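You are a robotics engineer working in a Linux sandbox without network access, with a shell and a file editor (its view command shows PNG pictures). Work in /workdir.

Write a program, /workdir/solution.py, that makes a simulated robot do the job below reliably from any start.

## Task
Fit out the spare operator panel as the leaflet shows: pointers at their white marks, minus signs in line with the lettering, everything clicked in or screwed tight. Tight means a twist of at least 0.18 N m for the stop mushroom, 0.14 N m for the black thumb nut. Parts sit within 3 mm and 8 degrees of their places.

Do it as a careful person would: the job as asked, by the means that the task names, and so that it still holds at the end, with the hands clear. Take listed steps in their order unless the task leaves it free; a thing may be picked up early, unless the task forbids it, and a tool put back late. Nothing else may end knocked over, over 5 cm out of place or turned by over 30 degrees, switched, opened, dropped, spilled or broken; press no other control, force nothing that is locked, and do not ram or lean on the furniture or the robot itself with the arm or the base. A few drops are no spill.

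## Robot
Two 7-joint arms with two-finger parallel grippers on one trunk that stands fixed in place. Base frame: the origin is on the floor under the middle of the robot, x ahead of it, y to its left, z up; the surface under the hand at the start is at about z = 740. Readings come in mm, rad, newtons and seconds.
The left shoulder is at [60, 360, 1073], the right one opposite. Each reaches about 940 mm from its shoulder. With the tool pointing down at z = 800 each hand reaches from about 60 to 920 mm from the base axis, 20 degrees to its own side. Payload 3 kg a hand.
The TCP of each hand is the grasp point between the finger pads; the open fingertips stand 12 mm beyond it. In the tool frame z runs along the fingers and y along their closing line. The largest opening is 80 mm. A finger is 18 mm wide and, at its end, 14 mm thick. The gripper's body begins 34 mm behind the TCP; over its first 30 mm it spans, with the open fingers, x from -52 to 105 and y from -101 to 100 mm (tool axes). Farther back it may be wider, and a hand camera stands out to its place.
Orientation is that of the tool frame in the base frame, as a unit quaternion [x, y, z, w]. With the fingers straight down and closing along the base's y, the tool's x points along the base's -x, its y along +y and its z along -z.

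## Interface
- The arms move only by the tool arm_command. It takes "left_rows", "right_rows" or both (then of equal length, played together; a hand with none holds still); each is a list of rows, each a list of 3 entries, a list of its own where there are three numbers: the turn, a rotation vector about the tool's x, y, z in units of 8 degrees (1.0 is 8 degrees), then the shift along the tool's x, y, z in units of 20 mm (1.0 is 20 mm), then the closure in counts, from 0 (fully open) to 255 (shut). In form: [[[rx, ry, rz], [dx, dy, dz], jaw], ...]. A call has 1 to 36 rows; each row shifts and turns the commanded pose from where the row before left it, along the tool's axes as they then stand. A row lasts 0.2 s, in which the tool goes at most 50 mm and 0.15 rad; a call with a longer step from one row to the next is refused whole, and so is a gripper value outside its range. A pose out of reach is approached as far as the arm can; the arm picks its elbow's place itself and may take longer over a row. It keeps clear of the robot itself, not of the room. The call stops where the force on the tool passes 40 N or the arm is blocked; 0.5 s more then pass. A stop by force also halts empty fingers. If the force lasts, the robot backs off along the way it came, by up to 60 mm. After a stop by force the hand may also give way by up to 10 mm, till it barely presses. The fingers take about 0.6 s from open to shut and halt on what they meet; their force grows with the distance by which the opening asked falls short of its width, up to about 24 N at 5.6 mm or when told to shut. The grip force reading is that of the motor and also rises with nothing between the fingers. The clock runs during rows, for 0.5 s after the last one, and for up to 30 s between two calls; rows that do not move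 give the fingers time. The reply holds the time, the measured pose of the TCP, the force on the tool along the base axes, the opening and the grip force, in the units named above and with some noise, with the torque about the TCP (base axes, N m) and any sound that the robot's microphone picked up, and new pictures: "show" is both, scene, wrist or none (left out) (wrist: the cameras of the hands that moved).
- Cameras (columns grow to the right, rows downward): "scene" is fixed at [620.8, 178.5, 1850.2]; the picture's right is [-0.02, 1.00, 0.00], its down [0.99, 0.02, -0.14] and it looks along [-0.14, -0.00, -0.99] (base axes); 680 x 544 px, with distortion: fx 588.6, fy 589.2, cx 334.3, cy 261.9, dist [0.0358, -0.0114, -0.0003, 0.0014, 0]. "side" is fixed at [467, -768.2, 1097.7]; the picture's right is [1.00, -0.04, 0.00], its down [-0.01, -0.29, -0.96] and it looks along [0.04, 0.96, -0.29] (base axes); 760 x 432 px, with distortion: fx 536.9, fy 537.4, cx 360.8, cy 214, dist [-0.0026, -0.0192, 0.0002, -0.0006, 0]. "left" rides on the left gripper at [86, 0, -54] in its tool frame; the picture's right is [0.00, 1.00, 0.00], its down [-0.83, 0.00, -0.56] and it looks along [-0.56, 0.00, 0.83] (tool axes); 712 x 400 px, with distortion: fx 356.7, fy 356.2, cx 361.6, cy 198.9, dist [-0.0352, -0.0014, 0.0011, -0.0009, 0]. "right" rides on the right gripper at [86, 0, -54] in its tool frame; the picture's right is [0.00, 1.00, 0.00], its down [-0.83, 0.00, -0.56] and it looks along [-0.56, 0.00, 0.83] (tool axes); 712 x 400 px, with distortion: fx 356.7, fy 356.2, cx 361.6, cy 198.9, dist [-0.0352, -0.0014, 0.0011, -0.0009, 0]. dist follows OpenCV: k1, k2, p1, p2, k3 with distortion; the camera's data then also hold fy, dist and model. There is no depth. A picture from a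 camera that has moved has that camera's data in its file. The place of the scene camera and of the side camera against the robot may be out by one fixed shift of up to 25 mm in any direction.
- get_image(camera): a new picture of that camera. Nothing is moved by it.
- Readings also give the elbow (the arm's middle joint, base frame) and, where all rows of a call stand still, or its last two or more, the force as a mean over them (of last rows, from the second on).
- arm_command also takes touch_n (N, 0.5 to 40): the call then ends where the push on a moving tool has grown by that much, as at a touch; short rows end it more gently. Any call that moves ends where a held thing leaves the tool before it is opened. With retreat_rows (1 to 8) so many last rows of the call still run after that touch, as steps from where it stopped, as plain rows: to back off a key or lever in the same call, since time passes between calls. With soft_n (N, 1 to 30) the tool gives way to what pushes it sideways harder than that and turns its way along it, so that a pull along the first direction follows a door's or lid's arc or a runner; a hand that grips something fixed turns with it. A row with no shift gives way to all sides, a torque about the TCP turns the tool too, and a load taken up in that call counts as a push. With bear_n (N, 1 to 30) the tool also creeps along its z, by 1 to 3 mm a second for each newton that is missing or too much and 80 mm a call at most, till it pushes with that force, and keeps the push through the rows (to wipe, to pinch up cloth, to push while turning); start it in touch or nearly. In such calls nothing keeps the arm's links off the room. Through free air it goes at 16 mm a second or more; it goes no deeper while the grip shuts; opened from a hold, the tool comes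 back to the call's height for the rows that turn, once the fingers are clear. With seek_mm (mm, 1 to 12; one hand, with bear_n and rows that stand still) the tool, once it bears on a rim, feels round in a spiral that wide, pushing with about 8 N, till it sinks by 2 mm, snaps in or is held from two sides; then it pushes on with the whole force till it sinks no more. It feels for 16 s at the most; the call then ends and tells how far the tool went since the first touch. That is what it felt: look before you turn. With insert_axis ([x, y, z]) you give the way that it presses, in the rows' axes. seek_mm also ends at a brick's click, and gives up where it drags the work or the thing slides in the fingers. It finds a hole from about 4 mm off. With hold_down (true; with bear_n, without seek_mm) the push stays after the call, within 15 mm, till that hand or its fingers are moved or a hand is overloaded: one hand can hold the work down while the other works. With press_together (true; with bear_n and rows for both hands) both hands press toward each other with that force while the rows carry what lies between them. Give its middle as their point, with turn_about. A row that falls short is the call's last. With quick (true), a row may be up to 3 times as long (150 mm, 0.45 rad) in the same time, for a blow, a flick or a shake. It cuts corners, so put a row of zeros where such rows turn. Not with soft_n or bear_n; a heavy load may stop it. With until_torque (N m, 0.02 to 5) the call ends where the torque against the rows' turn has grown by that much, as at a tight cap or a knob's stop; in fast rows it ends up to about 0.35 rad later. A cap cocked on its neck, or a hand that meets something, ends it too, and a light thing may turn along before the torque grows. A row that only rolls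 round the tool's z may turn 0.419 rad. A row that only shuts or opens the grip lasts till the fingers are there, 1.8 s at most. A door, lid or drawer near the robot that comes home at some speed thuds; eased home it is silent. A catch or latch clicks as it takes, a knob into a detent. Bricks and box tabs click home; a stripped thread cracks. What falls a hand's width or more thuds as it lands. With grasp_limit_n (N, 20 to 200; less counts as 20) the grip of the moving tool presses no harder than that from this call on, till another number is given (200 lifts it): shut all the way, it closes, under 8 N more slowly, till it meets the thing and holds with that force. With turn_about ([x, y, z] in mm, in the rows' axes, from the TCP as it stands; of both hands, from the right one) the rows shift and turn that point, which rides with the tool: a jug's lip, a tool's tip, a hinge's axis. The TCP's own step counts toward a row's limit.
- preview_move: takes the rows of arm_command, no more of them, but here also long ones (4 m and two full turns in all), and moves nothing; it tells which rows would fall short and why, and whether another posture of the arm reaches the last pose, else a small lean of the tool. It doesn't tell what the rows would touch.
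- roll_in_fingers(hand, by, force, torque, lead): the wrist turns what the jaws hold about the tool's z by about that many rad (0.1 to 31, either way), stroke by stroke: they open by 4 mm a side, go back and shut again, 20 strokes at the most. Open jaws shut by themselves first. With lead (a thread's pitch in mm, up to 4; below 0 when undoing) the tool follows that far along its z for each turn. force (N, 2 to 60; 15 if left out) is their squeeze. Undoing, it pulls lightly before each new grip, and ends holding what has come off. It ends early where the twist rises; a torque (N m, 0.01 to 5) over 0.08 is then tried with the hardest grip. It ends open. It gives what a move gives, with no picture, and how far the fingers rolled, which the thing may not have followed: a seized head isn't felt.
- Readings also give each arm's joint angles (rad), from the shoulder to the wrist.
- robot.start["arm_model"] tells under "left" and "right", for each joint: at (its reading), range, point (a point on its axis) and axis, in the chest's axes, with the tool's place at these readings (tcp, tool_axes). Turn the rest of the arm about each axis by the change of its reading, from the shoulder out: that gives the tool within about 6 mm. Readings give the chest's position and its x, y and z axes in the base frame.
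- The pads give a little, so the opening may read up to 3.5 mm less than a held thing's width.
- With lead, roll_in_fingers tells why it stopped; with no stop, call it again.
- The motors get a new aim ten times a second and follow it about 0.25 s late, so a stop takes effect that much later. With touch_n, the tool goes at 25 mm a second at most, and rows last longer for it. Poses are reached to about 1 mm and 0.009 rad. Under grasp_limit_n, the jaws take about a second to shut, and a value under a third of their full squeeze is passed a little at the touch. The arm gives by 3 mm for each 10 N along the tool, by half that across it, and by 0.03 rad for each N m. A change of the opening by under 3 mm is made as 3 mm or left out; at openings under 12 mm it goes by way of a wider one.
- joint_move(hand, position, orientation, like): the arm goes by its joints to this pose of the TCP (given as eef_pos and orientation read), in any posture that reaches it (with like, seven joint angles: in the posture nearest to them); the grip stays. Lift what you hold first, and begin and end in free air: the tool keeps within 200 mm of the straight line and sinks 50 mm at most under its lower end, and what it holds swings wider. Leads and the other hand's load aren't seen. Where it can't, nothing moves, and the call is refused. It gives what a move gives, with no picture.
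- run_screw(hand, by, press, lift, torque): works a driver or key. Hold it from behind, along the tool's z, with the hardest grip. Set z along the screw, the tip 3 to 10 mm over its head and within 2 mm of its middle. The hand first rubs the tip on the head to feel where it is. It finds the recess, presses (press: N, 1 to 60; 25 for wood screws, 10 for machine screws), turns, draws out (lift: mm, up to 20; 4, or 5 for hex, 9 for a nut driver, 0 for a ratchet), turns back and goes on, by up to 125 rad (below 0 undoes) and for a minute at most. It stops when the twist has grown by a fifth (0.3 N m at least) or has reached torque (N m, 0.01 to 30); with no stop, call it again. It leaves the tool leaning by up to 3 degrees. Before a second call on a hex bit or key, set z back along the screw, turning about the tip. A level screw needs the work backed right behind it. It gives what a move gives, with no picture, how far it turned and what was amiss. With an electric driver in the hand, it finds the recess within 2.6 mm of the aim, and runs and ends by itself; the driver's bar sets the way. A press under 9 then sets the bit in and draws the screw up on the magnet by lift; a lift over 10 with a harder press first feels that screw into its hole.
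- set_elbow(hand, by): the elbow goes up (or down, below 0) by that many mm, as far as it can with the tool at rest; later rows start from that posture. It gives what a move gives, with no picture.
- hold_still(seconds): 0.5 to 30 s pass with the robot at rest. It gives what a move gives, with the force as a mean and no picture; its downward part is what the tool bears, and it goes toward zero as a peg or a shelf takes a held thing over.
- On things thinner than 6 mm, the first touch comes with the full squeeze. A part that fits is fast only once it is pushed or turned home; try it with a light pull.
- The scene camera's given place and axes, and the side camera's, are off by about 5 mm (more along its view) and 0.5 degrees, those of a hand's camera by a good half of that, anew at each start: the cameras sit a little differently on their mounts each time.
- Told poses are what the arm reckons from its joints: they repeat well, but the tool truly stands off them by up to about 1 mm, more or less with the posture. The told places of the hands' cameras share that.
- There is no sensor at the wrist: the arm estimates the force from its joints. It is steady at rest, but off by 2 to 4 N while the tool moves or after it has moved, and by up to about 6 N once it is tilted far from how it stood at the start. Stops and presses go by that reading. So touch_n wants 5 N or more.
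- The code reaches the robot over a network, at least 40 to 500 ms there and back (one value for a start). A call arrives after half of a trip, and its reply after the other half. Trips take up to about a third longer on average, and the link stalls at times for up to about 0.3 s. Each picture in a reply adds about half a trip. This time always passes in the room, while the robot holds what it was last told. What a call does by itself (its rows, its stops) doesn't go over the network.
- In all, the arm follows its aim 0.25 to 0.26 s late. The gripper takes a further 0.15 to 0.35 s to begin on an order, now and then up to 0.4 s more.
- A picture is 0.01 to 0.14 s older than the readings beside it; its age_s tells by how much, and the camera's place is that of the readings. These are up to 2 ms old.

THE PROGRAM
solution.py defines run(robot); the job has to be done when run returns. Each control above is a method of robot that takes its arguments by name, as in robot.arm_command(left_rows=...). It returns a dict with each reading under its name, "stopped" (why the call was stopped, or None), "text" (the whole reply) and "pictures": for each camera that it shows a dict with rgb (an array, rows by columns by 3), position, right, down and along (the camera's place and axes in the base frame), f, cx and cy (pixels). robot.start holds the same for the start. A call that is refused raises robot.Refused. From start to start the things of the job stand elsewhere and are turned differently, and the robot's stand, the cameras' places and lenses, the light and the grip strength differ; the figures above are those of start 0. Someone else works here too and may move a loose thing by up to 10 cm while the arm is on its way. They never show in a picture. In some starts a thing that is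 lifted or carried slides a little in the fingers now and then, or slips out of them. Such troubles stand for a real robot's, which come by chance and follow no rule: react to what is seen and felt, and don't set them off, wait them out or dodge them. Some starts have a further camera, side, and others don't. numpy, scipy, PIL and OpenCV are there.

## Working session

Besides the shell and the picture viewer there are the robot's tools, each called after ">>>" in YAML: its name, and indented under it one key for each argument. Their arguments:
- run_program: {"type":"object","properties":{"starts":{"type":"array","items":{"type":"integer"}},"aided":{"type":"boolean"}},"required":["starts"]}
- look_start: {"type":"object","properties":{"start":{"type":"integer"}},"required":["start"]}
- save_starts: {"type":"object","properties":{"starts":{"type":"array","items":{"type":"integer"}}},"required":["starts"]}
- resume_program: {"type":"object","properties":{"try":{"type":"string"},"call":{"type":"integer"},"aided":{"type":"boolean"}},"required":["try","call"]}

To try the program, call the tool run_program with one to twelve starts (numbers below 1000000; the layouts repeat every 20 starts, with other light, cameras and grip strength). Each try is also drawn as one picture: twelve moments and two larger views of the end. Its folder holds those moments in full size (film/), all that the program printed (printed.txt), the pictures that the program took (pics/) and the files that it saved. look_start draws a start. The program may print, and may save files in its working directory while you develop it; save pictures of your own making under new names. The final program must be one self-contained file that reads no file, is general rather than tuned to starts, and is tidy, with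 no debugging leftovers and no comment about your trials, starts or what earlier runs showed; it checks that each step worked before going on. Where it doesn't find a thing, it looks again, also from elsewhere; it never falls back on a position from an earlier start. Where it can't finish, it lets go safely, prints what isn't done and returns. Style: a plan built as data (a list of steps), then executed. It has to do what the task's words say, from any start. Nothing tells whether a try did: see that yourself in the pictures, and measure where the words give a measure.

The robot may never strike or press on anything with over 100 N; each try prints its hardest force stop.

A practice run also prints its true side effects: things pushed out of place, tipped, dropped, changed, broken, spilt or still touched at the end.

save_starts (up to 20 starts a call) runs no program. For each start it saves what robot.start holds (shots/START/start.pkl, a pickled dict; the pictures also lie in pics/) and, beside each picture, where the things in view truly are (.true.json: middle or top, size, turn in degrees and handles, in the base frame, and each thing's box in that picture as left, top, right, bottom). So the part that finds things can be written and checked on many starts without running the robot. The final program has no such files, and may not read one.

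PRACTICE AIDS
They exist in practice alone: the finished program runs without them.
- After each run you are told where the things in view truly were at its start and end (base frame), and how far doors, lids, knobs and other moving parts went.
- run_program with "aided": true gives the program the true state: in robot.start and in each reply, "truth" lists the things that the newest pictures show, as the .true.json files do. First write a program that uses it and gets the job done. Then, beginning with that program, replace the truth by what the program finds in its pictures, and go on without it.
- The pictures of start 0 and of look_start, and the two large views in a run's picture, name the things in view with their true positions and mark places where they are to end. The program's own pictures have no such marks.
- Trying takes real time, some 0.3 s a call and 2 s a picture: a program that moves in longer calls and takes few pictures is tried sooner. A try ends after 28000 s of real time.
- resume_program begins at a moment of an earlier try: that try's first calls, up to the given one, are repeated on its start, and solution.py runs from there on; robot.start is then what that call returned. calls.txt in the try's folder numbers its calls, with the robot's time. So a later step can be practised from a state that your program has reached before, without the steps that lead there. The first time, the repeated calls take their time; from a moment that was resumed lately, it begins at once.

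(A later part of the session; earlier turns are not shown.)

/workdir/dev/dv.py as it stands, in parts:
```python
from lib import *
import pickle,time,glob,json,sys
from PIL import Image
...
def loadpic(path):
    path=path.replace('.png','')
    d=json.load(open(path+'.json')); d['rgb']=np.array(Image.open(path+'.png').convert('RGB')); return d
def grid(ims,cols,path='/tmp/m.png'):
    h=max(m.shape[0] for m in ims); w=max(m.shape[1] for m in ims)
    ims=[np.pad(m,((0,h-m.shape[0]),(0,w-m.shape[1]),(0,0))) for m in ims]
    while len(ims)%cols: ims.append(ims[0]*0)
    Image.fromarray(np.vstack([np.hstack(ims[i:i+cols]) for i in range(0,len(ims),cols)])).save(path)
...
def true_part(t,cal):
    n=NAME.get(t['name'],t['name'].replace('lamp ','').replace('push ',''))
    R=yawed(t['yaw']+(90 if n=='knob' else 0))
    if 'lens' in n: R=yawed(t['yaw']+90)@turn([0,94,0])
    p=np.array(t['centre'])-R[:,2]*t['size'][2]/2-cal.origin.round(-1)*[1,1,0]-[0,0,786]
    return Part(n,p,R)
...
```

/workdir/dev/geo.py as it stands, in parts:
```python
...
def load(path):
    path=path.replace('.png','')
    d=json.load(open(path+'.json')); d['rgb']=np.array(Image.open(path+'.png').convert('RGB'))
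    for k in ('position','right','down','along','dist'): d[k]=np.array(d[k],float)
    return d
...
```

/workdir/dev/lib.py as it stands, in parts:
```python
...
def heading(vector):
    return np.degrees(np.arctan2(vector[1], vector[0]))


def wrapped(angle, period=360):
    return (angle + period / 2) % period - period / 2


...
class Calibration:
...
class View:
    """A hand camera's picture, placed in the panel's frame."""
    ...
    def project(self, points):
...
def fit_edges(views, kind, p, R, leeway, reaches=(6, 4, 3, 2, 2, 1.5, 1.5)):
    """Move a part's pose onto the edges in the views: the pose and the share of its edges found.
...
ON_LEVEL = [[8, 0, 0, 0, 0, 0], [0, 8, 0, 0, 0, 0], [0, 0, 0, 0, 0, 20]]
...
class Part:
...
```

```bash
cd /workdir; for s in 1 2 4 5 6 9; do echo "=== $s"; grep -n -E "Trying|stopped:|out of reach|reposed|seek \[|push more|press \[|thud|astray" runs/018_start$s/printed.txt | grep -v "changed by as much" | cut -c1-215 | head -32; done
```

```text
=== 1
17:    left hand out of reach, approached as far as the arm can: row 3 (row 3: joint 6 at its end (1 is at the shoulder); short by 17.0 mm and 0.0 rad) [-0.7  1.1  1.   2.4  0.1 -0.6 -1.2]
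18:    left hand out of reach, approached as far as the arm can: row 1 (row 1: joint 6 at its end (1 is at the shoulder); short by 12.0 mm and 0.017 rad) [-0.7  1.1  1.   2.4  0.1 -0.6 -1.2]
19:    left hand out of reach, approached as far as the arm can: row 1 (row 1: joint 6 at its end (1 is at the shoulder); short by 8.0 mm and 0.0 rad) [-0.7  1.1  1.   2.4  0.  -0.6 -1.2]
20:    left hand out of reach, approached as far as the arm can: row 1 (row 1: joint 6 at its end (1 is at the shoulder); short by 6.0 mm and 0.017 rad) [-0.7  1.1  1.   2.4  0.1 -0.6 -1.2]
22:    left hand out of reach, approached as far as the arm can: row 3 (row 3: joint 6 at its end (1 is at the shoulder); short by 11.0 mm and 0.017 rad) [-0.7  1.1  1.   2.4  0.1 -0.6 -1.2]
23:    left hand out of reach, approached as far as the arm can: row 1 (row 1: joint 6 at its end (1 is at the shoulder); short by 7.0 mm and 0.017 rad) [-0.7  1.1  1.   2.4  0.1 -0.6 -1.2]
24:    left hand out of reach, approached as far as the arm can: row 1 (row 1: joint 6 at its end (1 is at the shoulder); short by 5.0 mm and 0.0 rad) [-0.7  1.1  1.   2.4  0.1 -0.6 -1.2]
25:    left hand out of reach, approached as far as the arm can: row 4 (row 4: joint 6 at its end (1 is at the shoulder); short by 3.0 mm and 0.017 rad) [-0.7  1.2  1.   2.3  0.1 -0.6 -1.3]
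54:   stopped: stopped in row 3 (right hand): it sank and bears again, or is held from two sides; the com [52.7 20.9 16.3] [ 1.   1.  -0.7]
55:   seek [-0.1 -1.3  1.8] [ 1.   1.  -0.7] 3.84, -2.618]
73:    right hand out of reach, approached as far as the arm can: row 31 (row 31: joint 6, 7 at its end (1 is at the shoulder); short by 2.0 mm and 0.105 rad) [-0.3  0.3  1.   2.9  0.1 -0.6  2.1]
74:   reposed [0.  0.1 0.2] [ 1.6 -0.5 -0.7  2.9  1.2 -0.2  1.8]
75:    right hand out of reach, approached as far as the arm can: row 4 (row 4: joint 6, 7 at its end (1 is at the shoulder); short by 25.0 mm and 0.0 rad) [ 2.3 -0.6 -1.4  3.   0.6 -0.6  2.1]
78:    right hand out of reach, approached as far as the arm can: row 1 (row 1: joint 6, 7 at its end (1 is at the shoulder); short by 24.0 mm and 0.017 rad) [ 2.3 -0.6 -1.5  2.9  0.6 -0.6  2.1]
79:   reposed [-0.4 -0.2  0.7] [ 1.8 -0.2 -1.   2.8  0.2 -0.2 -3.5]
80:    right hand out of reach, approached as far as the arm can: row 1 (row 1: joint 6 at its end (1 is at the shoulder); short by 6.0 mm and 0.105 rad) [ 0.2  0.5  0.5  2.6  0.  -0.6  1.3]
81:    right hand out of reach, approached as far as the arm can: row 1 (row 1: joint 6 at its end (1 is at the shoulder); short by 4.0 mm and 0.07 rad) [ 0.3  0.5  0.5  2.6 -0.  -0.6  1.4]
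82:    right hand out of reach, approached as far as the arm can: row 1 (row 1: joint 6 at its end (1 is at the shoulder); short by 5.0 mm and 0.07 rad) [ 0.2  0.5  0.5  2.6 -0.  -0.6  1.5]
84:    right hand out of reach, approached as far as the arm can: row 1 (row 1: joint 6 at its end (1 is at the shoulder); short by 5.0 mm and 0.07 rad) [ 0.3  0.5  0.4  2.6 -0.  -0.6  1.6]
85:    right hand out of reach, approached as far as the arm can: row 1 (row 1: joint 6 at its end (1 is at the shoulder); short by 5.0 mm and 0.07 rad) [ 0.3  0.5  0.5  2.6 -0.  -0.6  1.6]
86:    right hand out of reach, approached as far as the arm can: row 1 (row 1: joint 6 at its end (1 is at the shoulder); short by 5.0 mm and 0.087 rad) [ 0.2  0.5  0.5  2.6 -0.  -0.6  1.6]
87:    right hand out of reach, approached as far as the arm can: row 10 (row 10: joint 6, 7 at its end (1 is at the shoulder); short by 5.0 mm and 0.052 rad) [ 0.3  0.5  0.4  2.6 -0.1 -0.6  2.1]
89:Trying again: the red lens wasn't gripped as meant.
151:   stopped: stopped in row 3 (left hand): it sank and bears again, or is held from two sides; the comm [-60.1  -7.8  15.4] [ 0.9 -0.8  1.4]
152:   seek [-0.1  0.8  1.9] [ 0.9 -0.8  1.4]  [3.665, -3.316]
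169:Trying again: the knob isn't where it was.
181:   stopped: stopped in row 3 (left hand): it sank and bears again, or is held from two sides; the comm [-0.6 67.7 19.6] [-1.2  1.1  5.4]
182:   seek [0.8 2.3 0. ] [-1.2  1.1  5.4]  [5.76, -1.047]
189:   push more [ 1.1  1.9 -1.6] [-8.1  7.2 24.3] clicks 1
200:   stopped: stopped in row 3 (right hand): it sank and bears again, or is held from two sides; the com [-1.8 11.2 20.2] [-1.9 -0.2  1. ]
201:   seek [-0.7 -2.7  1.3] [-1.9 -0.2  1. ] 47]
218:   stopped: stopped in row 3 (left hand): it sank and bears again, or is held from two sides; the comm [ -0.8 -36.7  19.9] [0.2 1.1 3.6]
=== 2
57:   push more [-0.4  0.7  0.7] [-13.3  -8.1  23.2] clicks 1
84:   stopped: stopped in row 3 (left hand): it sank and bears again, or is held from two sides; the comm [ 52.3 -18.8  16.7] [0.1 0.3 1.2]
85:   seek [-0.6 -0.3  1.4] [0.1 0.3 1.2]  [2.793, -3.84]
98:Trying again: the green button isn't where it was.
110:   stopped: stopped in row 3 (left hand): it sank and bears again, or is held from two sides; the comm [-60.9 135.3  15.2] [0.7 1.  0.1]
111:   seek [-0.9  0.3  1.2] [0.7 1.  0.1] [2.793, -4.363]
129:   stopped: stopped in row 3 (left hand): it sank and bears again, or is held from two sides; the comm [-60.6  87.4  14.5] [-0.8  2.3  0.2]
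130:   seek [-0.6  0.4  0.4] [-0.8  2.3  0.2] 9]
160:   stopped: stopped in row 3 (left hand): it sank and bears again, or is held from two sides; the comm [-60.9  -8.6  14.9] [-0.2  1.6  1.8]
161:   seek [-0.7  0.7  0.5] [-0.2  1.6  1.8]  left tool went since the first touch: [-0.9, 0.6, -10.2]
179:   stopped: stopped in row 3 (left hand): it sank and bears again, or is held from two sides; the comm [-1.2 66.7 20.4] [-0.3  1.3  1.6]
180:   seek [-0.2  0.3  1.3] [-0.3  1.3  1.6] : [3.142, -3.84]
197:   stopped: stopped in row 3 (left hand): it sank and bears again, or is held from two sides; the comm [-1.7 13.5 20. ] [-1.  -0.9  2.5]
198:   seek [-0.6 -0.3  1.1] [-1.  -0.9  2.5]  -4.014]
215:   stopped: stopped in row 3 (left hand): it sank and bears again, or is held from two sides; the comm [ -3.4 -36.5  21.6] [0.6 1.6 4.8]
216:   seek [-1.8  1.5  1.4] [0.6 1.6 4.8] 
245:   stopped: stopped in row 3 (right hand): it sank and bears again, or is held from two sides; the com [  39.5 -143.    14. ] [0.  1.6 0. ]
246:   seek [ 2.1 -1.   0.3] [0.  1.6 0. ] 8]
304:   stopped: stopped in row 3 (right hand): it sank and bears again, or is held from two sides; the com [ -56.3 -111.4   24.8] [-0.4  1.6 -0.4]
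305:   seek [-1.2  0.6  0.5] [-0.4  1.6 -0.4] 411]
319:   stopped: stopped in row 3 (left hand): it sank and bears again, or is held from two sides; the comm [ 42.5 127.4  41.9] [0.8 0.7 0.8]
320:   seek [0.1 2.  4.3] [0.8 0.7 0.8] 4.538, -1.571]
=== 4
48:   stopped: stopped in row 3 (left hand): it sank and bears again, or is held from two sides; the comm [52.7 21.9 16.3] [-0.8  0.   2.1]
49:   seek [-0.1  0.2  1.6] [-0.8  0.   2.1] [2.618, -4.014]
75:   push more [-0.7 -0.1 -0.3] [-13.1   9.4  25.5] clicks 1
87:   stopped: stopped in row 3 (left hand): it sank and bears again, or is held from two sides; the comm [-59.5 136.4  13.5] [-0.8 -0.8  0.8]
88:   seek [0.4 1.3 0.3] [-0.8 -0.8  0.8] 363]
105:   stopped: stopped in row 3 (left hand): it sank and bears again, or is held from two sides; the comm [-61.1  85.8  15.7] [-0.2 -0.5  0.6]
106:   seek [-0.9 -1.4  1.7] [-0.2 -0.5  0.6]  [3.84, -3.142]
145:   stopped: stopped in row 3 (right hand): it sank and bears again, or is held from two sides; the com [-0.2 66.4 19.9] [0.2 0.8 4.1]
146:   seek [0.9 0.5 1.4] [0.2 0.8 4.1] 5.411, -1.396]
188:   stopped: stopped in row 1 (right hand): the force on the tool passed its limit at 40 N (the reading [  67.1 -112.3   13.4] [-0.9  1.3  0.1]
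195:Trying again: the plus keycap isn't where it was.
=== 5
10:Trying again: the fingers met something on their way to the green lens.
17:Trying again: the fingers met something on their way to the green lens.
73:   push more [ 0.6 -0.2  0.4] [-10.    8.9  23.8] clicks 1
76:Trying again: there is no way to take the green button.
109:   stopped: stopped in row 3 (left hand): it sank and bears again, or is held from two sides; the comm [-59.3  39.6  13.9] [ 2.7  1.8 -0.6]
110:   seek [0.3 1.2 0.1] [ 2.7  1.8 -0.6] e left tool went since the first touch: [0.0, 0.9, -9.9]
133:Trying again: the knob isn't where it was.
145:   stopped: stopped in row 3 (left hand): it sank and bears again, or is held from two sides; the comm [ 0.8 67.  19.3] [1.9 1.8 0.5]
146:   seek [1.6 0.8 0.9] [1.9 1.8 0.5]  -1.222]
163:   stopped: stopped in row 3 (right hand): it sank and bears again, or is held from two sides; the com [-0.6 13.  20.7] [-0.3  0.8  0.7]
164:   seek [ 0.1 -0.7  1.3] [-0.3  0.8  0.7] the right tool went since the first touch: [-0.3, -0.6, 0.2]
177:    left hand out of reach, approached as far as the arm can: row 10 (row 10: joint 1 at its end (1 is at the shoulder); short by 37.0 mm and 0.07 rad) [ 2.9 -1.6 -1.6  1.6 -1.6  1.6  1.9]
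178:    left hand out of reach, approached as far as the arm can: row 2 (row 2: joint 1 at its end (1 is at the shoulder); short by 20.0 mm and 0.0 rad) [ 2.9 -1.4 -1.6  1.6 -1.4  1.5  1.9]
179:Trying again: the left arm can't get there (it found no way there; nothing moved).
188:    left hand out of reach, approached as far as the arm can: row 8 (row 8: joint 1, 7 at its end (1 is at the shoulder); short by 33.0 mm and 0.017 rad) [ 2.9 -1.5 -1.6  1.6 -1.5  1.5  2.1]
189:    left hand out of reach, approached as far as the arm can: row 3 (row 3: joint 1, 7 at its end (1 is at the shoulder); short by 40.0 mm and 0.0 rad) [ 2.9 -1.3 -1.6  1.6 -1.3  1.5  2. ]
190:Trying again: the left arm can't get there (it found no way there; nothing moved).
199:    left hand out of reach, approached as far as the arm can: row 8 (row 8: joint 1, 7 at its end (1 is at the shoulder); short by 40.0 mm and 0.0 rad) [ 2.9 -1.4 -1.7  1.6 -1.4  1.4  2.1]
200:Trying again: the left arm can't get there (it found no way there; nothing moved).
209:    left hand out of reach, approached as far as the arm can: row 8 (row 8: joint 1, 7 at its end (1 is at the shoulder); short by 37.0 mm and 0.0 rad) [ 2.9 -1.4 -1.7  1.6 -1.4  1.4  2.1]
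210:Trying again: the left arm can't get there (it found no way there; nothing moved).
211:    ['heard: thud']
212:   stopped: stopped in row 7 (left hand): the held thing left the tool; the commanded pose is now the  [ 50.8 325.3  81.8] [ 0.1  0.7 -2.5]
=== 6
27:   stopped: stopped in row 3 (left hand): it sank and bears again, or is held from two sides; the comm [52.3 62.8 15.8] [-0.4  2.   1.4]
28:   seek [-0.7  0.8  1.3] [-0.4  2.   1.4] [5.236, -1.396]
61:   stopped: stopped in row 3 (left hand): it sank and bears again, or is held from two sides; the comm [52.1 22.3 16.4] [1.1 1.4 1.3]
62:   seek [-1.   0.1  1.6] [1.1 1.4 1.3]  -3.665]
93:   stopped: stopped in row 3 (left hand): it sank and bears again, or is held from two sides; the comm [ 52.7 -17.5  16. ] [0.  1.  4.1]
94:   seek [-0.5  0.2  1.8] [0.  1.  4.1] 5.585, -0.524]
101:   push more [-0.9 -0.2  0.3] [-10.8   8.6  22.5] clicks 1
113:   stopped: stopped in row 3 (left hand): it sank and bears again, or is held from two sides; the comm [-60.9 135.7  14.7] [-1.1  1.7  1.3]
114:   seek [-1.1  0.7  0.2] [-1.1  1.7  1.3] ]
123:Trying again: there is no way to take the red button.
129:Trying again: the red button isn't where it was.
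142:   stopped: stopped in row 3 (left hand): it sank and bears again, or is held from two sides; the comm [-60.4  89.1  14.2] [-0.2  0.1  1.6]
143:   seek [-0.4  2.3  0.4] [-0.2  0.1  1.6] 2]
162:   stopped: stopped in row 3 (left hand): it sank and bears again, or is held from two sides; the comm [-60.   40.5  14.5] [ 0.8 -0.9  3.1]
163:   seek [0.2 1.3 0.2] [ 0.8 -0.9  3.1] 2]
192:   push more [ 1.4 -0.1 -0.3] [-6.7  6.9 28.6] clicks 1
203:   stopped: stopped in row 3 (left hand): it sank and bears again, or is held from two sides; the comm [-0.  15.  19.5] [-1.9  0.3  2.9]
204:   seek [1.2 1.  1.5] [-1.9  0.3  2.9]  [4.712, -1.92]
221:   stopped: stopped in row 3 (left hand): it sank and bears again, or is held from two sides; the comm [ -1.3 -37.   19.9] [-0.1  0.2  2.6]
222:   seek [-0.4  0.7  1.3] [-0.1  0.2  2.6] [2.967, -3.491]
229:   push more [-0.2  0.5 -0.3] [-8.2  8.  26.1] clicks 1
241:   stopped: stopped in row 3 (right hand): it sank and bears again, or is held from two sides; the com [  67.7 -113.6   16.6] [-0.2 -1.6  1.3]
242:   seek [ 0.4 -1.6  0. ] [-0.2 -1.6  1.3] 
259:   stopped: stopped in row 3 (right hand): it sank and bears again, or is held from two sides; the com [  36.  -143.5   15.2] [ 0.5 -0.7  1.9]
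260:   seek [-0.6 -1.5  1.5] [ 0.5 -0.7  1.9] .538]
266:   push more [-0.5 -1.5  0.6] [-10.   -3.4  25.1] clicks 0
299:   stopped: stopped in row 1 (right hand): the force on the tool passed its limit at 40 N (the reading [ -55.5 -112.2   14.2] [-3.4 -0.5  5.9]
319:   stopped: stopped in row 3 (right hand): it sank and bears again, or is held from two sides; the com [ -56.1 -112.6   24.5] [-2.5 -2.3  2. ]
320:   seek [-0.9 -0.7  0.4] [-2.5 -2.3  2. ] ce the first touch: [-0.7, 0.0, -25.6]
334:   stopped: stopped in row 3 (right hand): it sank and bears again, or is held from two sides; the com [ 42.6 124.2  41.6] [-0.7  0.6  1.5]
335:   seek [-0.4 -1.8  4.6] [-0.7  0.6  1.5] ce the first touch: [-0.7, -1.2, -3.1]
354:   stopped: stopped in row 3 (right hand): it sank and bears again, or is held from two sides; the com [ -56.9 -113.4   51.1] [-1.2 -2.1  2.5]
=== 9
18:    left hand out of reach, approached as far as the arm can: row 1 (row 1: joint 6 at its end (1 is at the shoulder); short by 4.0 mm and 0.052 rad) [-0.7  0.9  1.1  2.7 -0.1 -0.6  0.6]
19:   reposed [0.3 0.  0.1] [0.1 0.1 0.1 2.5 2.  0.9 0.6]
60:   stopped: stopped in row 3 (left hand): it sank and bears again, or is held from two sides; the comm [52.8 21.7 15.8] [-0.4 -0.1  1.8]
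61:   seek [-0.1 -0.4  1.8] [-0.4 -0.1  1.8] [3.316, -3.491]
86:   stopped: stopped in row 3 (right hand): it sank and bears again, or is held from two sides; the com [ 52.9 -16.3  16.8] [1.5 1.6 0.5]
87:   seek [0.4 0.7 2. ] [1.5 1.6 0.5] .873, -5.76]
107:Trying again: there is no way to take the red button.
140:   push more [ 1.2 -0.1 -0.3] [-4.6  6.1 27.1] clicks 0
163:   stopped: stopped in row 3 (left hand): it sank and bears again, or is held from two sides; the comm [-2.1 13.8 20.9] [-0.5 -0.3  2.9]
164:   seek [-1.3 -0.1  1.4] [-0.5 -0.3  2.9]  [1.396, -5.585]
177:Trying again: the knob isn't where it was.
189:   stopped: stopped in row 3 (right hand): it sank and bears again, or is held from two sides; the com [ -1.  -35.6  19.7] [0.2 0.3 2.7]
190:   seek [-0.   2.7  1.1] [0.2 0.3 2.7] 665, -3.316]
219:   stopped: stopped in row 3 (right hand): it sank and bears again, or is held from two sides; the com [  38.3 -140.5   14.3] [1.1 0.1 1.6]
220:   seek [1.7 1.5 0.8] [1.1 0.1 1.6] 2]
248:   stopped: stopped in row 3 (right hand): it sank and bears again, or is held from two sides; the com [   8.4 -110.6   13.8] [0.6 1.  0.3]
249:   seek [1.2 1.4 0.7] [0.6 1.  0.3] 5.411, -1.571]
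255:   push more [1.2 1.4 0.7] [-6.7 -4.9 26.8] clicks 0
```

```bash
cd /workdir; f(){ sed -n "$2" runs/018_start$1/printed.txt | grep -v -E "^chest|^stopped in|^the (left|right) tool|^stops so" | sed 's/stopped in row//; s/the force on the tool changed by as much as was asked; the c\?/touch/' | cut -c1-160; echo; }; f 1 163,228p; f 4 178,198p; f 6 292,302p
```

```text
  move left [-130.3  127.7  -36.5] cost 2.8 yaw -47 pitch -0 w 20 doubt 0.0 -> [-1. 66.  2.] pitch 0
   sight [-130.6  127.4  -36.5] tilt 0 match 0.76 share 0.64 | true-est [-0.4  0.6 -0.5] dyaw 6.5 tilt 0
  move left [-130.6  127.4  -36.5] cost 2.8 yaw 3 pitch -0 w 20 doubt 0.0 -> [-1. 66.  2.] pitch 0
   sight [-130.1  127.7  -36.5] tilt 0 match 0.89 share 0.65 | true-est [-0.9  0.3 -0.5] dyaw 8.8 tilt 0
  move left [-130.1  127.7  -36.5] cost 2.8 yaw 0 pitch 10 w 20 doubt 0.0 -> [-1. 66.  2.] pitch 10
   near [-0.4  0.1  0. ] turn -0.0 share 0.09 match -0.41 [14.7  6.5  0. ] | true-est [12.6 75.2 -0.5] dyaw 7.8 tilt 0
Trying again: the knob isn't where it was.
STEP knob (-1, 66) attempt 1 t 804.8
  move left [-130.1  127.7  -36.5] cost 2.8 yaw 0 pitch 10 w 20 doubt 0.0 -> [-1. 66.  2.] pitch 10
   sight [-116.7  203.1  -36.5] tilt 0 match 0.66 share 0.56 | true-est [-1.3 -0.1 -0.5] dyaw 5.1 tilt 0
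  move left [-116.7  203.1  -36.5] cost 2.0 yaw -72 pitch -0 w 20 doubt 0.0 -> [-1. 66.  2.] pitch 0
   sight [-118.1  202.1  -36.5] tilt 0 match 0.74 share 0.70 | true-est [ 0.1  0.9 -0.5] dyaw 5.7 tilt 0
  move left [-118.1  202.1  -36.5] cost 1.8 yaw -73 pitch -0 w 20 doubt 0.0 -> [-1. 66.  2.] pitch 0
   near [0.4 0.4 0. ] turn 0.8 share 0.60 match 0.84 [0.4 0.6 0. ] | true-est [-0.2  0.5 -0.5] dyaw 4.9 tilt 0
   grip [0.5 0.9 0.6] w 19.2 of 20.0 [-0.2  1.   2. ]
   hold [ 0.6 -0.5  0.9] [ 0.   1.3 -0. ] share 0.70 w 19.2 | true-est [ 1.3 -0.  -0.4] dyaw 4.4 tilt 0
   stopped:  7 (left hand): touch [-1.  64.6 31.4] [-0.5  0.3  1.5]
   in [ 0.4 -0.8 11.8] [-0.5  0.3  1.5] underside 13.8 short 0.0
   stopped:  3 (left hand): it sank and bears again, or is held from two sides; the comm [-0.6 67.7 19.6] [-1.2  1.1  5.4]
   seek [0.8 2.3 0. ] [-1.2  1.1  5.4]  [5.76, -1.047]
   push [ 1.2  1.9 -0.4] [-7.1  5.1 20.1] clicks 0
    ['heard: snap']
   push more [ 1.1  1.9 -1.6] [-8.1  7.2 24.3] clicks 1
   home [ 0.7  1.  -1.4] turn 0.1 share 0.73 match 0.79 | true-est [0.  0.  0.4] dyaw 4.0 tilt 0
STEP knob (-1, 14) attempt 0 t 865.9
  move right [ -36.3 -209.1  -36.4] cost 2.6 yaw 78 pitch -0 w 20 doubt 0.0 -> [-1. 14.  2.] pitch 0
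   sight [ -36.4 -209.1  -36.4] tilt 0 match 0.77 share 0.75 | true-est [-0.6  0.1 -0.6] dyaw 4.0 tilt 0
  move right [ -36.4 -209.1  -36.4] cost 1.9 yaw 87 pitch -0 w 20 doubt 0.0 -> [-1. 14.  2.] pitch 0
   near [ 0. -0.  0.] turn 0.3 share 0.60 match 0.89 [ 0.3 -0.   0. ] | true-est [-0.6  0.2 -0.6] dyaw 3.7 tilt 0
   grip [ 0.6  0.2 -0.1] w 19.2 of 20.0 [-0.7  0.2 -1.5]
   hold [ 0.7 -1.   1. ] [ 0.   2.6 -0. ] share 0.71 w 19.2 | true-est [ 2.5 -2.  -0.3] dyaw 4.0 tilt 0
   stopped:  6 (right hand): touch [-1.1 14.1 30.5] [-0.2  0.4 -1.8]
   in [ 0.   0.2 11.6] [-0.2  0.4 -1.8] underside 13.6 short 0.0
   stopped:  3 (right hand): it sank and bears again, or is held from two sides; the com [-1.8 11.2 20.2] [-1.9 -0.2  1. ]
   seek [-0.7 -2.7  1.3] [-1.9 -0.2  1. ] 47]
    ['heard: snap']
   push [-0.7 -2.7 -0. ] [-7.7 -6.3 21.6] clicks 1
   home [-0.7 -1.2 -2.3] turn 7.1 share 0.73 match 0.75 | true-est [0.  0.  0.4] dyaw 4.0 tilt 0
STEP knob (-1, -38) attempt 0 t 919.8
  move left [-19.9 431.8 -36.4] cost 2.1 yaw 15 pitch -0 w 20 doubt 0.0 -> [ -1. -38.   2.] pitch 0
   sight [-20.  431.5 -36.5] tilt 0 match 0.78 share 0.64 | true-est [-1.   0.5 -0.5] dyaw 9.6 tilt 0
  move left [-20.  431.5 -36.5] cost 1.8 yaw 17 pitch -0 w 20 doubt 0.0 -> [ -1. -38.   2.] pitch 0
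   near [-0.3 -0.3  0. ] turn 2.1 share 0.66 match 0.82 [ 0.  0. -0.] | true-est [-0.6  0.9 -0.5] dyaw 7.5 tilt 0
   grip [ 0.4 -0.1 -0.2] w 19.2 of 20.0 [-0.9 -0.1  1.8]
   hold [ 0.1 -0.5  0.1] [ 0.   0.5 -0. ] share 0.70 w 19.2 | true-est [ 0.9 -0.3 -0.4] dyaw 7.2 tilt 1
   stopped:  5 (left hand): touch [ -0.8 -37.7  29.6] [-0.4  1.1  2.1]
   in [ 0.1 -0.  10.8] [-0.4  1.1  2.1] underside 12.8 short 0.0
   stopped:  3 (left hand): it sank and bears again, or is held from two sides; the comm [ -0.8 -36.7  19.9] [0.2 1.1 3.6]
   seek [0.1 1.  1.1] [0.2 1.1 3.6]  [5.76, -0.873]
    ['heard: snap']
   push [ 0.4  1.2 -0.4] [-7.8  6.3 19.2] clicks 1
    ['heard: pop']
   stopped:  2 (left hand): the held thing left the tool; the commanded pose is now the  [ -0.4 -36.8  62.9] [-1.1 -0.3  0.9]
   home [ 1.   1.5 -1.2] turn -3.3 share 0.74 match 0.83 | true-est [0.  0.  1.4] dyaw 12.0 tilt 0

   sight [-183.8 -285.6  -35.9] tilt 0 match 0.65 share 0.93 | true-est [-86.2  89.6  -0.1] dyaw -34.3 tilt 0
  move right [-183.8 -285.6  -35.9] cost 1.8 yaw 43 pitch -0 w 20 doubt 0.0 -> [  67.  -112.    -8.2] pitch 0
   sight [-183.3 -285.6  -35.9] tilt 0 match 0.70 share 0.91 | true-est [-86.7  89.6  -0.1] dyaw -34.5 tilt 0
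  move right [-183.3 -285.6  -35.9] cost 1.7 yaw 43 pitch -0 w 20 doubt 0.0 -> [  67.  -112.    -8.2] pitch 0
   near [0.2 0.1 0. ] turn -0.2 share 0.82 match 0.75 [-0.  0. -0.] | true-est [-86.9  89.5  -0.1] dyaw -34.3 tilt 0
   grip [ 0.1  0.5 -0.1] w 19.1 of 20.0 [-0.8 -0.7  1.7]
   hold [-0.2 -0.4 -0.2] [ 0.  -0.2  0. ] share 0.82 w 19.1 | true-est [337.8 -81.9  52.3] dyaw 8.9 tilt 0
   in [-0.2  0.1  2.8] [ 0.   0.1 -0.2] underside -5.4 short 0.0
    ['heard: snap']
   push [-0.   0.7  0.2] [-4.9 -0.4 17.9] clicks 1
   stopped:  1 (right hand): the force on the tool passed its limit at 40 N (the reading [  67.1 -112.3   13.4] [-0.9  1.3  0.1]
   home [ 0.7  0.1 -0. ] turn 0.7 share 0.83 match 0.23 | true-est [-337.   -84.   -37.9] dyaw 9.0 tilt 0
STEP plus keycap (37, -142) attempt 0 t 847.3
  move left [-270.5 -196.2  -35.9] cost 2.2 yaw 9 pitch -0 w 20 doubt 0.0 -> [  37.  -142.    -8.2] pitch 0
   sight [-270.9 -195.4  -35.9] tilt 0 match 0.70 share 0.65 | true-est [ 0.9 -0.6 -0.1] dyaw -0.1 tilt 0
  move left [-270.9 -195.4  -35.9] cost 1.4 yaw 9 pitch -0 w 20 doubt 0.0 -> [  37.  -142.    -8.2] pitch 0
   near [-0.1  0.1  0. ] turn 1.0 share 0.01 match -0.82 [13.3 -6.5  0. ] | true-est [ 54.  -47.6  -0.1] dyaw -1.0 tilt 0
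Trying again: the plus keycap isn't where it was.
STEP plus keycap (37, -142) attempt 1 t 864.2
  move left [-270.9 -195.4  -35.9] cost 1.3 yaw 9 pitch -0 w 20 doubt 0.0 -> [  37.  -142.    -8.2] pitch 0
   sight [-217.3 -242.5  -35.9] tilt 0 match 0.72 share 0.82 | true-est [ 0.3 -0.5 -0.1] dyaw -0.3 tilt 0

  move right [ 185.8 -375.1  -41.4] cost 1.6 yaw 0 pitch -0 w 58 doubt 0.0 -> [ -55. -112.    0.] pitch 0
   sight [ 186.2 -374.4  -41.5] tilt 0 match 0.77 share 0.79 | true-est [-0.2 -0.6 -0.5] dyaw 30.1 tilt 0
  move right [ 186.2 -374.4  -41.5] cost 1.4 yaw -1 pitch -0 w 58 doubt 0.0 -> [ -55. -112.    0.] pitch 0
   near [ 0.3 -0.2  0. ] turn -1.0 share 0.48 match 0.89 [ 0.5 -0.3  0. ] | true-est [-0.6 -0.4 -0.5] dyaw 31.2 tilt 0
   grip [-0.5 -0.4  1.2] w 57.1 of 58.0 [-1.5 -1.9  4.3]
   hold [0.1 2.2 0.1] [-0.   1.1  0. ] share 0.71 w 57.1 | true-est [1.  1.9 0.2] dyaw 29.7 tilt 0
   in [ 0.5 -1.3  0.1] [-0.1 -2.8  0.9] underside 0.1 short 0.0
   stopped:  1 (right hand): the force on the tool passed its limit at 40 N (the reading [ -55.5 -112.2   14.2] [-3.4 -0.5  5.9]
   home [ 1.1  0.3 -1.9] turn 0.5 share 0.88 match 0.64 | true-est [ 0.   0.  -0.5] dyaw 29.0 tilt 0
STEP stop collar (43, 126) attempt 0 t 1249.1
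  move left [174.9 312.4 -40.9] cost 1.7 yaw 30 pitch -0 w 54 doubt 0.0 -> [ 43. 126.   0.] pitch 0
```

```bash
cd /workdir/dev; cat >> dv.py <<'EOF'
def kept(run):
    """yield tag, view, part, truth, time for a run folder"""
    metas={}
    for f in glob.glob('/workdir/runs/%s/pics/*.json'%run):
        if 'true' in f: continue
        metas.setdefault(tuple(np.round(json.load(open(f))['position'],1)),[]).append(f[:-5])
    used={}
    for tag,side,pos,w,c,name,p,R,truth,t in pickle.load(open('/workdir/runs/%s/kept.pkl'%run,'rb')):
        k=tuple(np.round(pos,1)); fs=sorted(metas.get(k,[]))
        if not fs: continue
        i=used.get(k,0); used[k]=i+1; f=fs[min(i,len(fs)-1)]
        yield Kept(tag,f,w,Calibration(*c),Part(name,p,R),truth,t,run)
class Kept:
    def __init__(s,tag,f,w,c,part,truth,t,run): s.tag,s.f,s.w,s.c,s.part,s.truth,s.t,s.run=tag,f,w,c,part,truth,t,run
    @cached_property
    def view(s): return View(loadpic(s.f),s.w,s.c)
    @property
    def true(s):
        T=[true_part(t,s.c) for t in s.truth or []]; T=[t for t in T if t.name==s.part.name]
        return min(T,key=lambda t:np.linalg.norm(t.p-s.part.p),default=None)
def runs(prefix): return sorted(os.path.basename(f) for f in glob.glob('/workdir/runs/%s_start*'%prefix) if os.path.exists(f+'/kept.pkl'))
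EOF
sed -i 's/^import pickle,time,glob,json,sys/import pickle,time,glob,json,sys,os/' dv.py; cat > t_knob.py <<'EOF'
from dv import *
ims=[]
for r in runs('018'):
    for k in kept(r):
        if k.part.name=='knob' and k.tag=='near' and k.true and np.linalg.norm(k.true.p-k.part.p)<3:
            v=k.view; p,R,sh=fit_edges([v],k.part.kind,k.part.p,k.part.R,ON_LEVEL)
            # top view at the knob's top level, x along the fitted pointer
            u,w=np.meshgrid(np.arange(-13,13,0.125),np.arange(-13,13,0.125))
            P=np.stack([u,-w,0*u+19],-1)@R.T+p
            m=cv2.remap(v.rgb,v.project(P).astype(np.float32),None,cv2.INTER_CUBIC); m=(255*(m/255.)**0.6).astype(np.uint8)
            cv2.circle(m,(104,104),80,(0,255,0),1); cv2.line(m,(0,104),(90,104),(0,255,0),1);cv2.line(m,(190,104),(208,104),(0,255,0),1)
            d=wrapped(heading(k.true.R[:,0])-heading(R[:,0])); cv2.line(m,(104+int(88*np.cos(np.radians(d))),104-int(88*np.sin(np.radians(d)))),(104+int(104*np.cos(np.radians(d))),104-int(104*np.sin(np.radians(d)))),(255,0,0),1)
            cv2.putText(m,'%s %.1f cam %.0f'%(r[9:],d,heading((v.eye-p)@R)),(2,12),0,0.45,(255,255,0),1); ims.append(m)
grid(ims,7)
EOF
python t_knob.py; grep -n "" ../runs/018_start4/calls.txt | awk '$2>835 && $2<848' | head -20
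```

```text
499:499 835.9 s arm_command
500:500 837.0 s arm_command
501:501 838.2 s arm_command
502:502 839.3 s arm_command
503:503 841.4 s arm_command
504:504 844.1 s arm_command
505:505 845.0 s arm_command
506:506 846.2 s arm_command
507:507 847.3 s arm_command
508:508 847.5 s get_image
```

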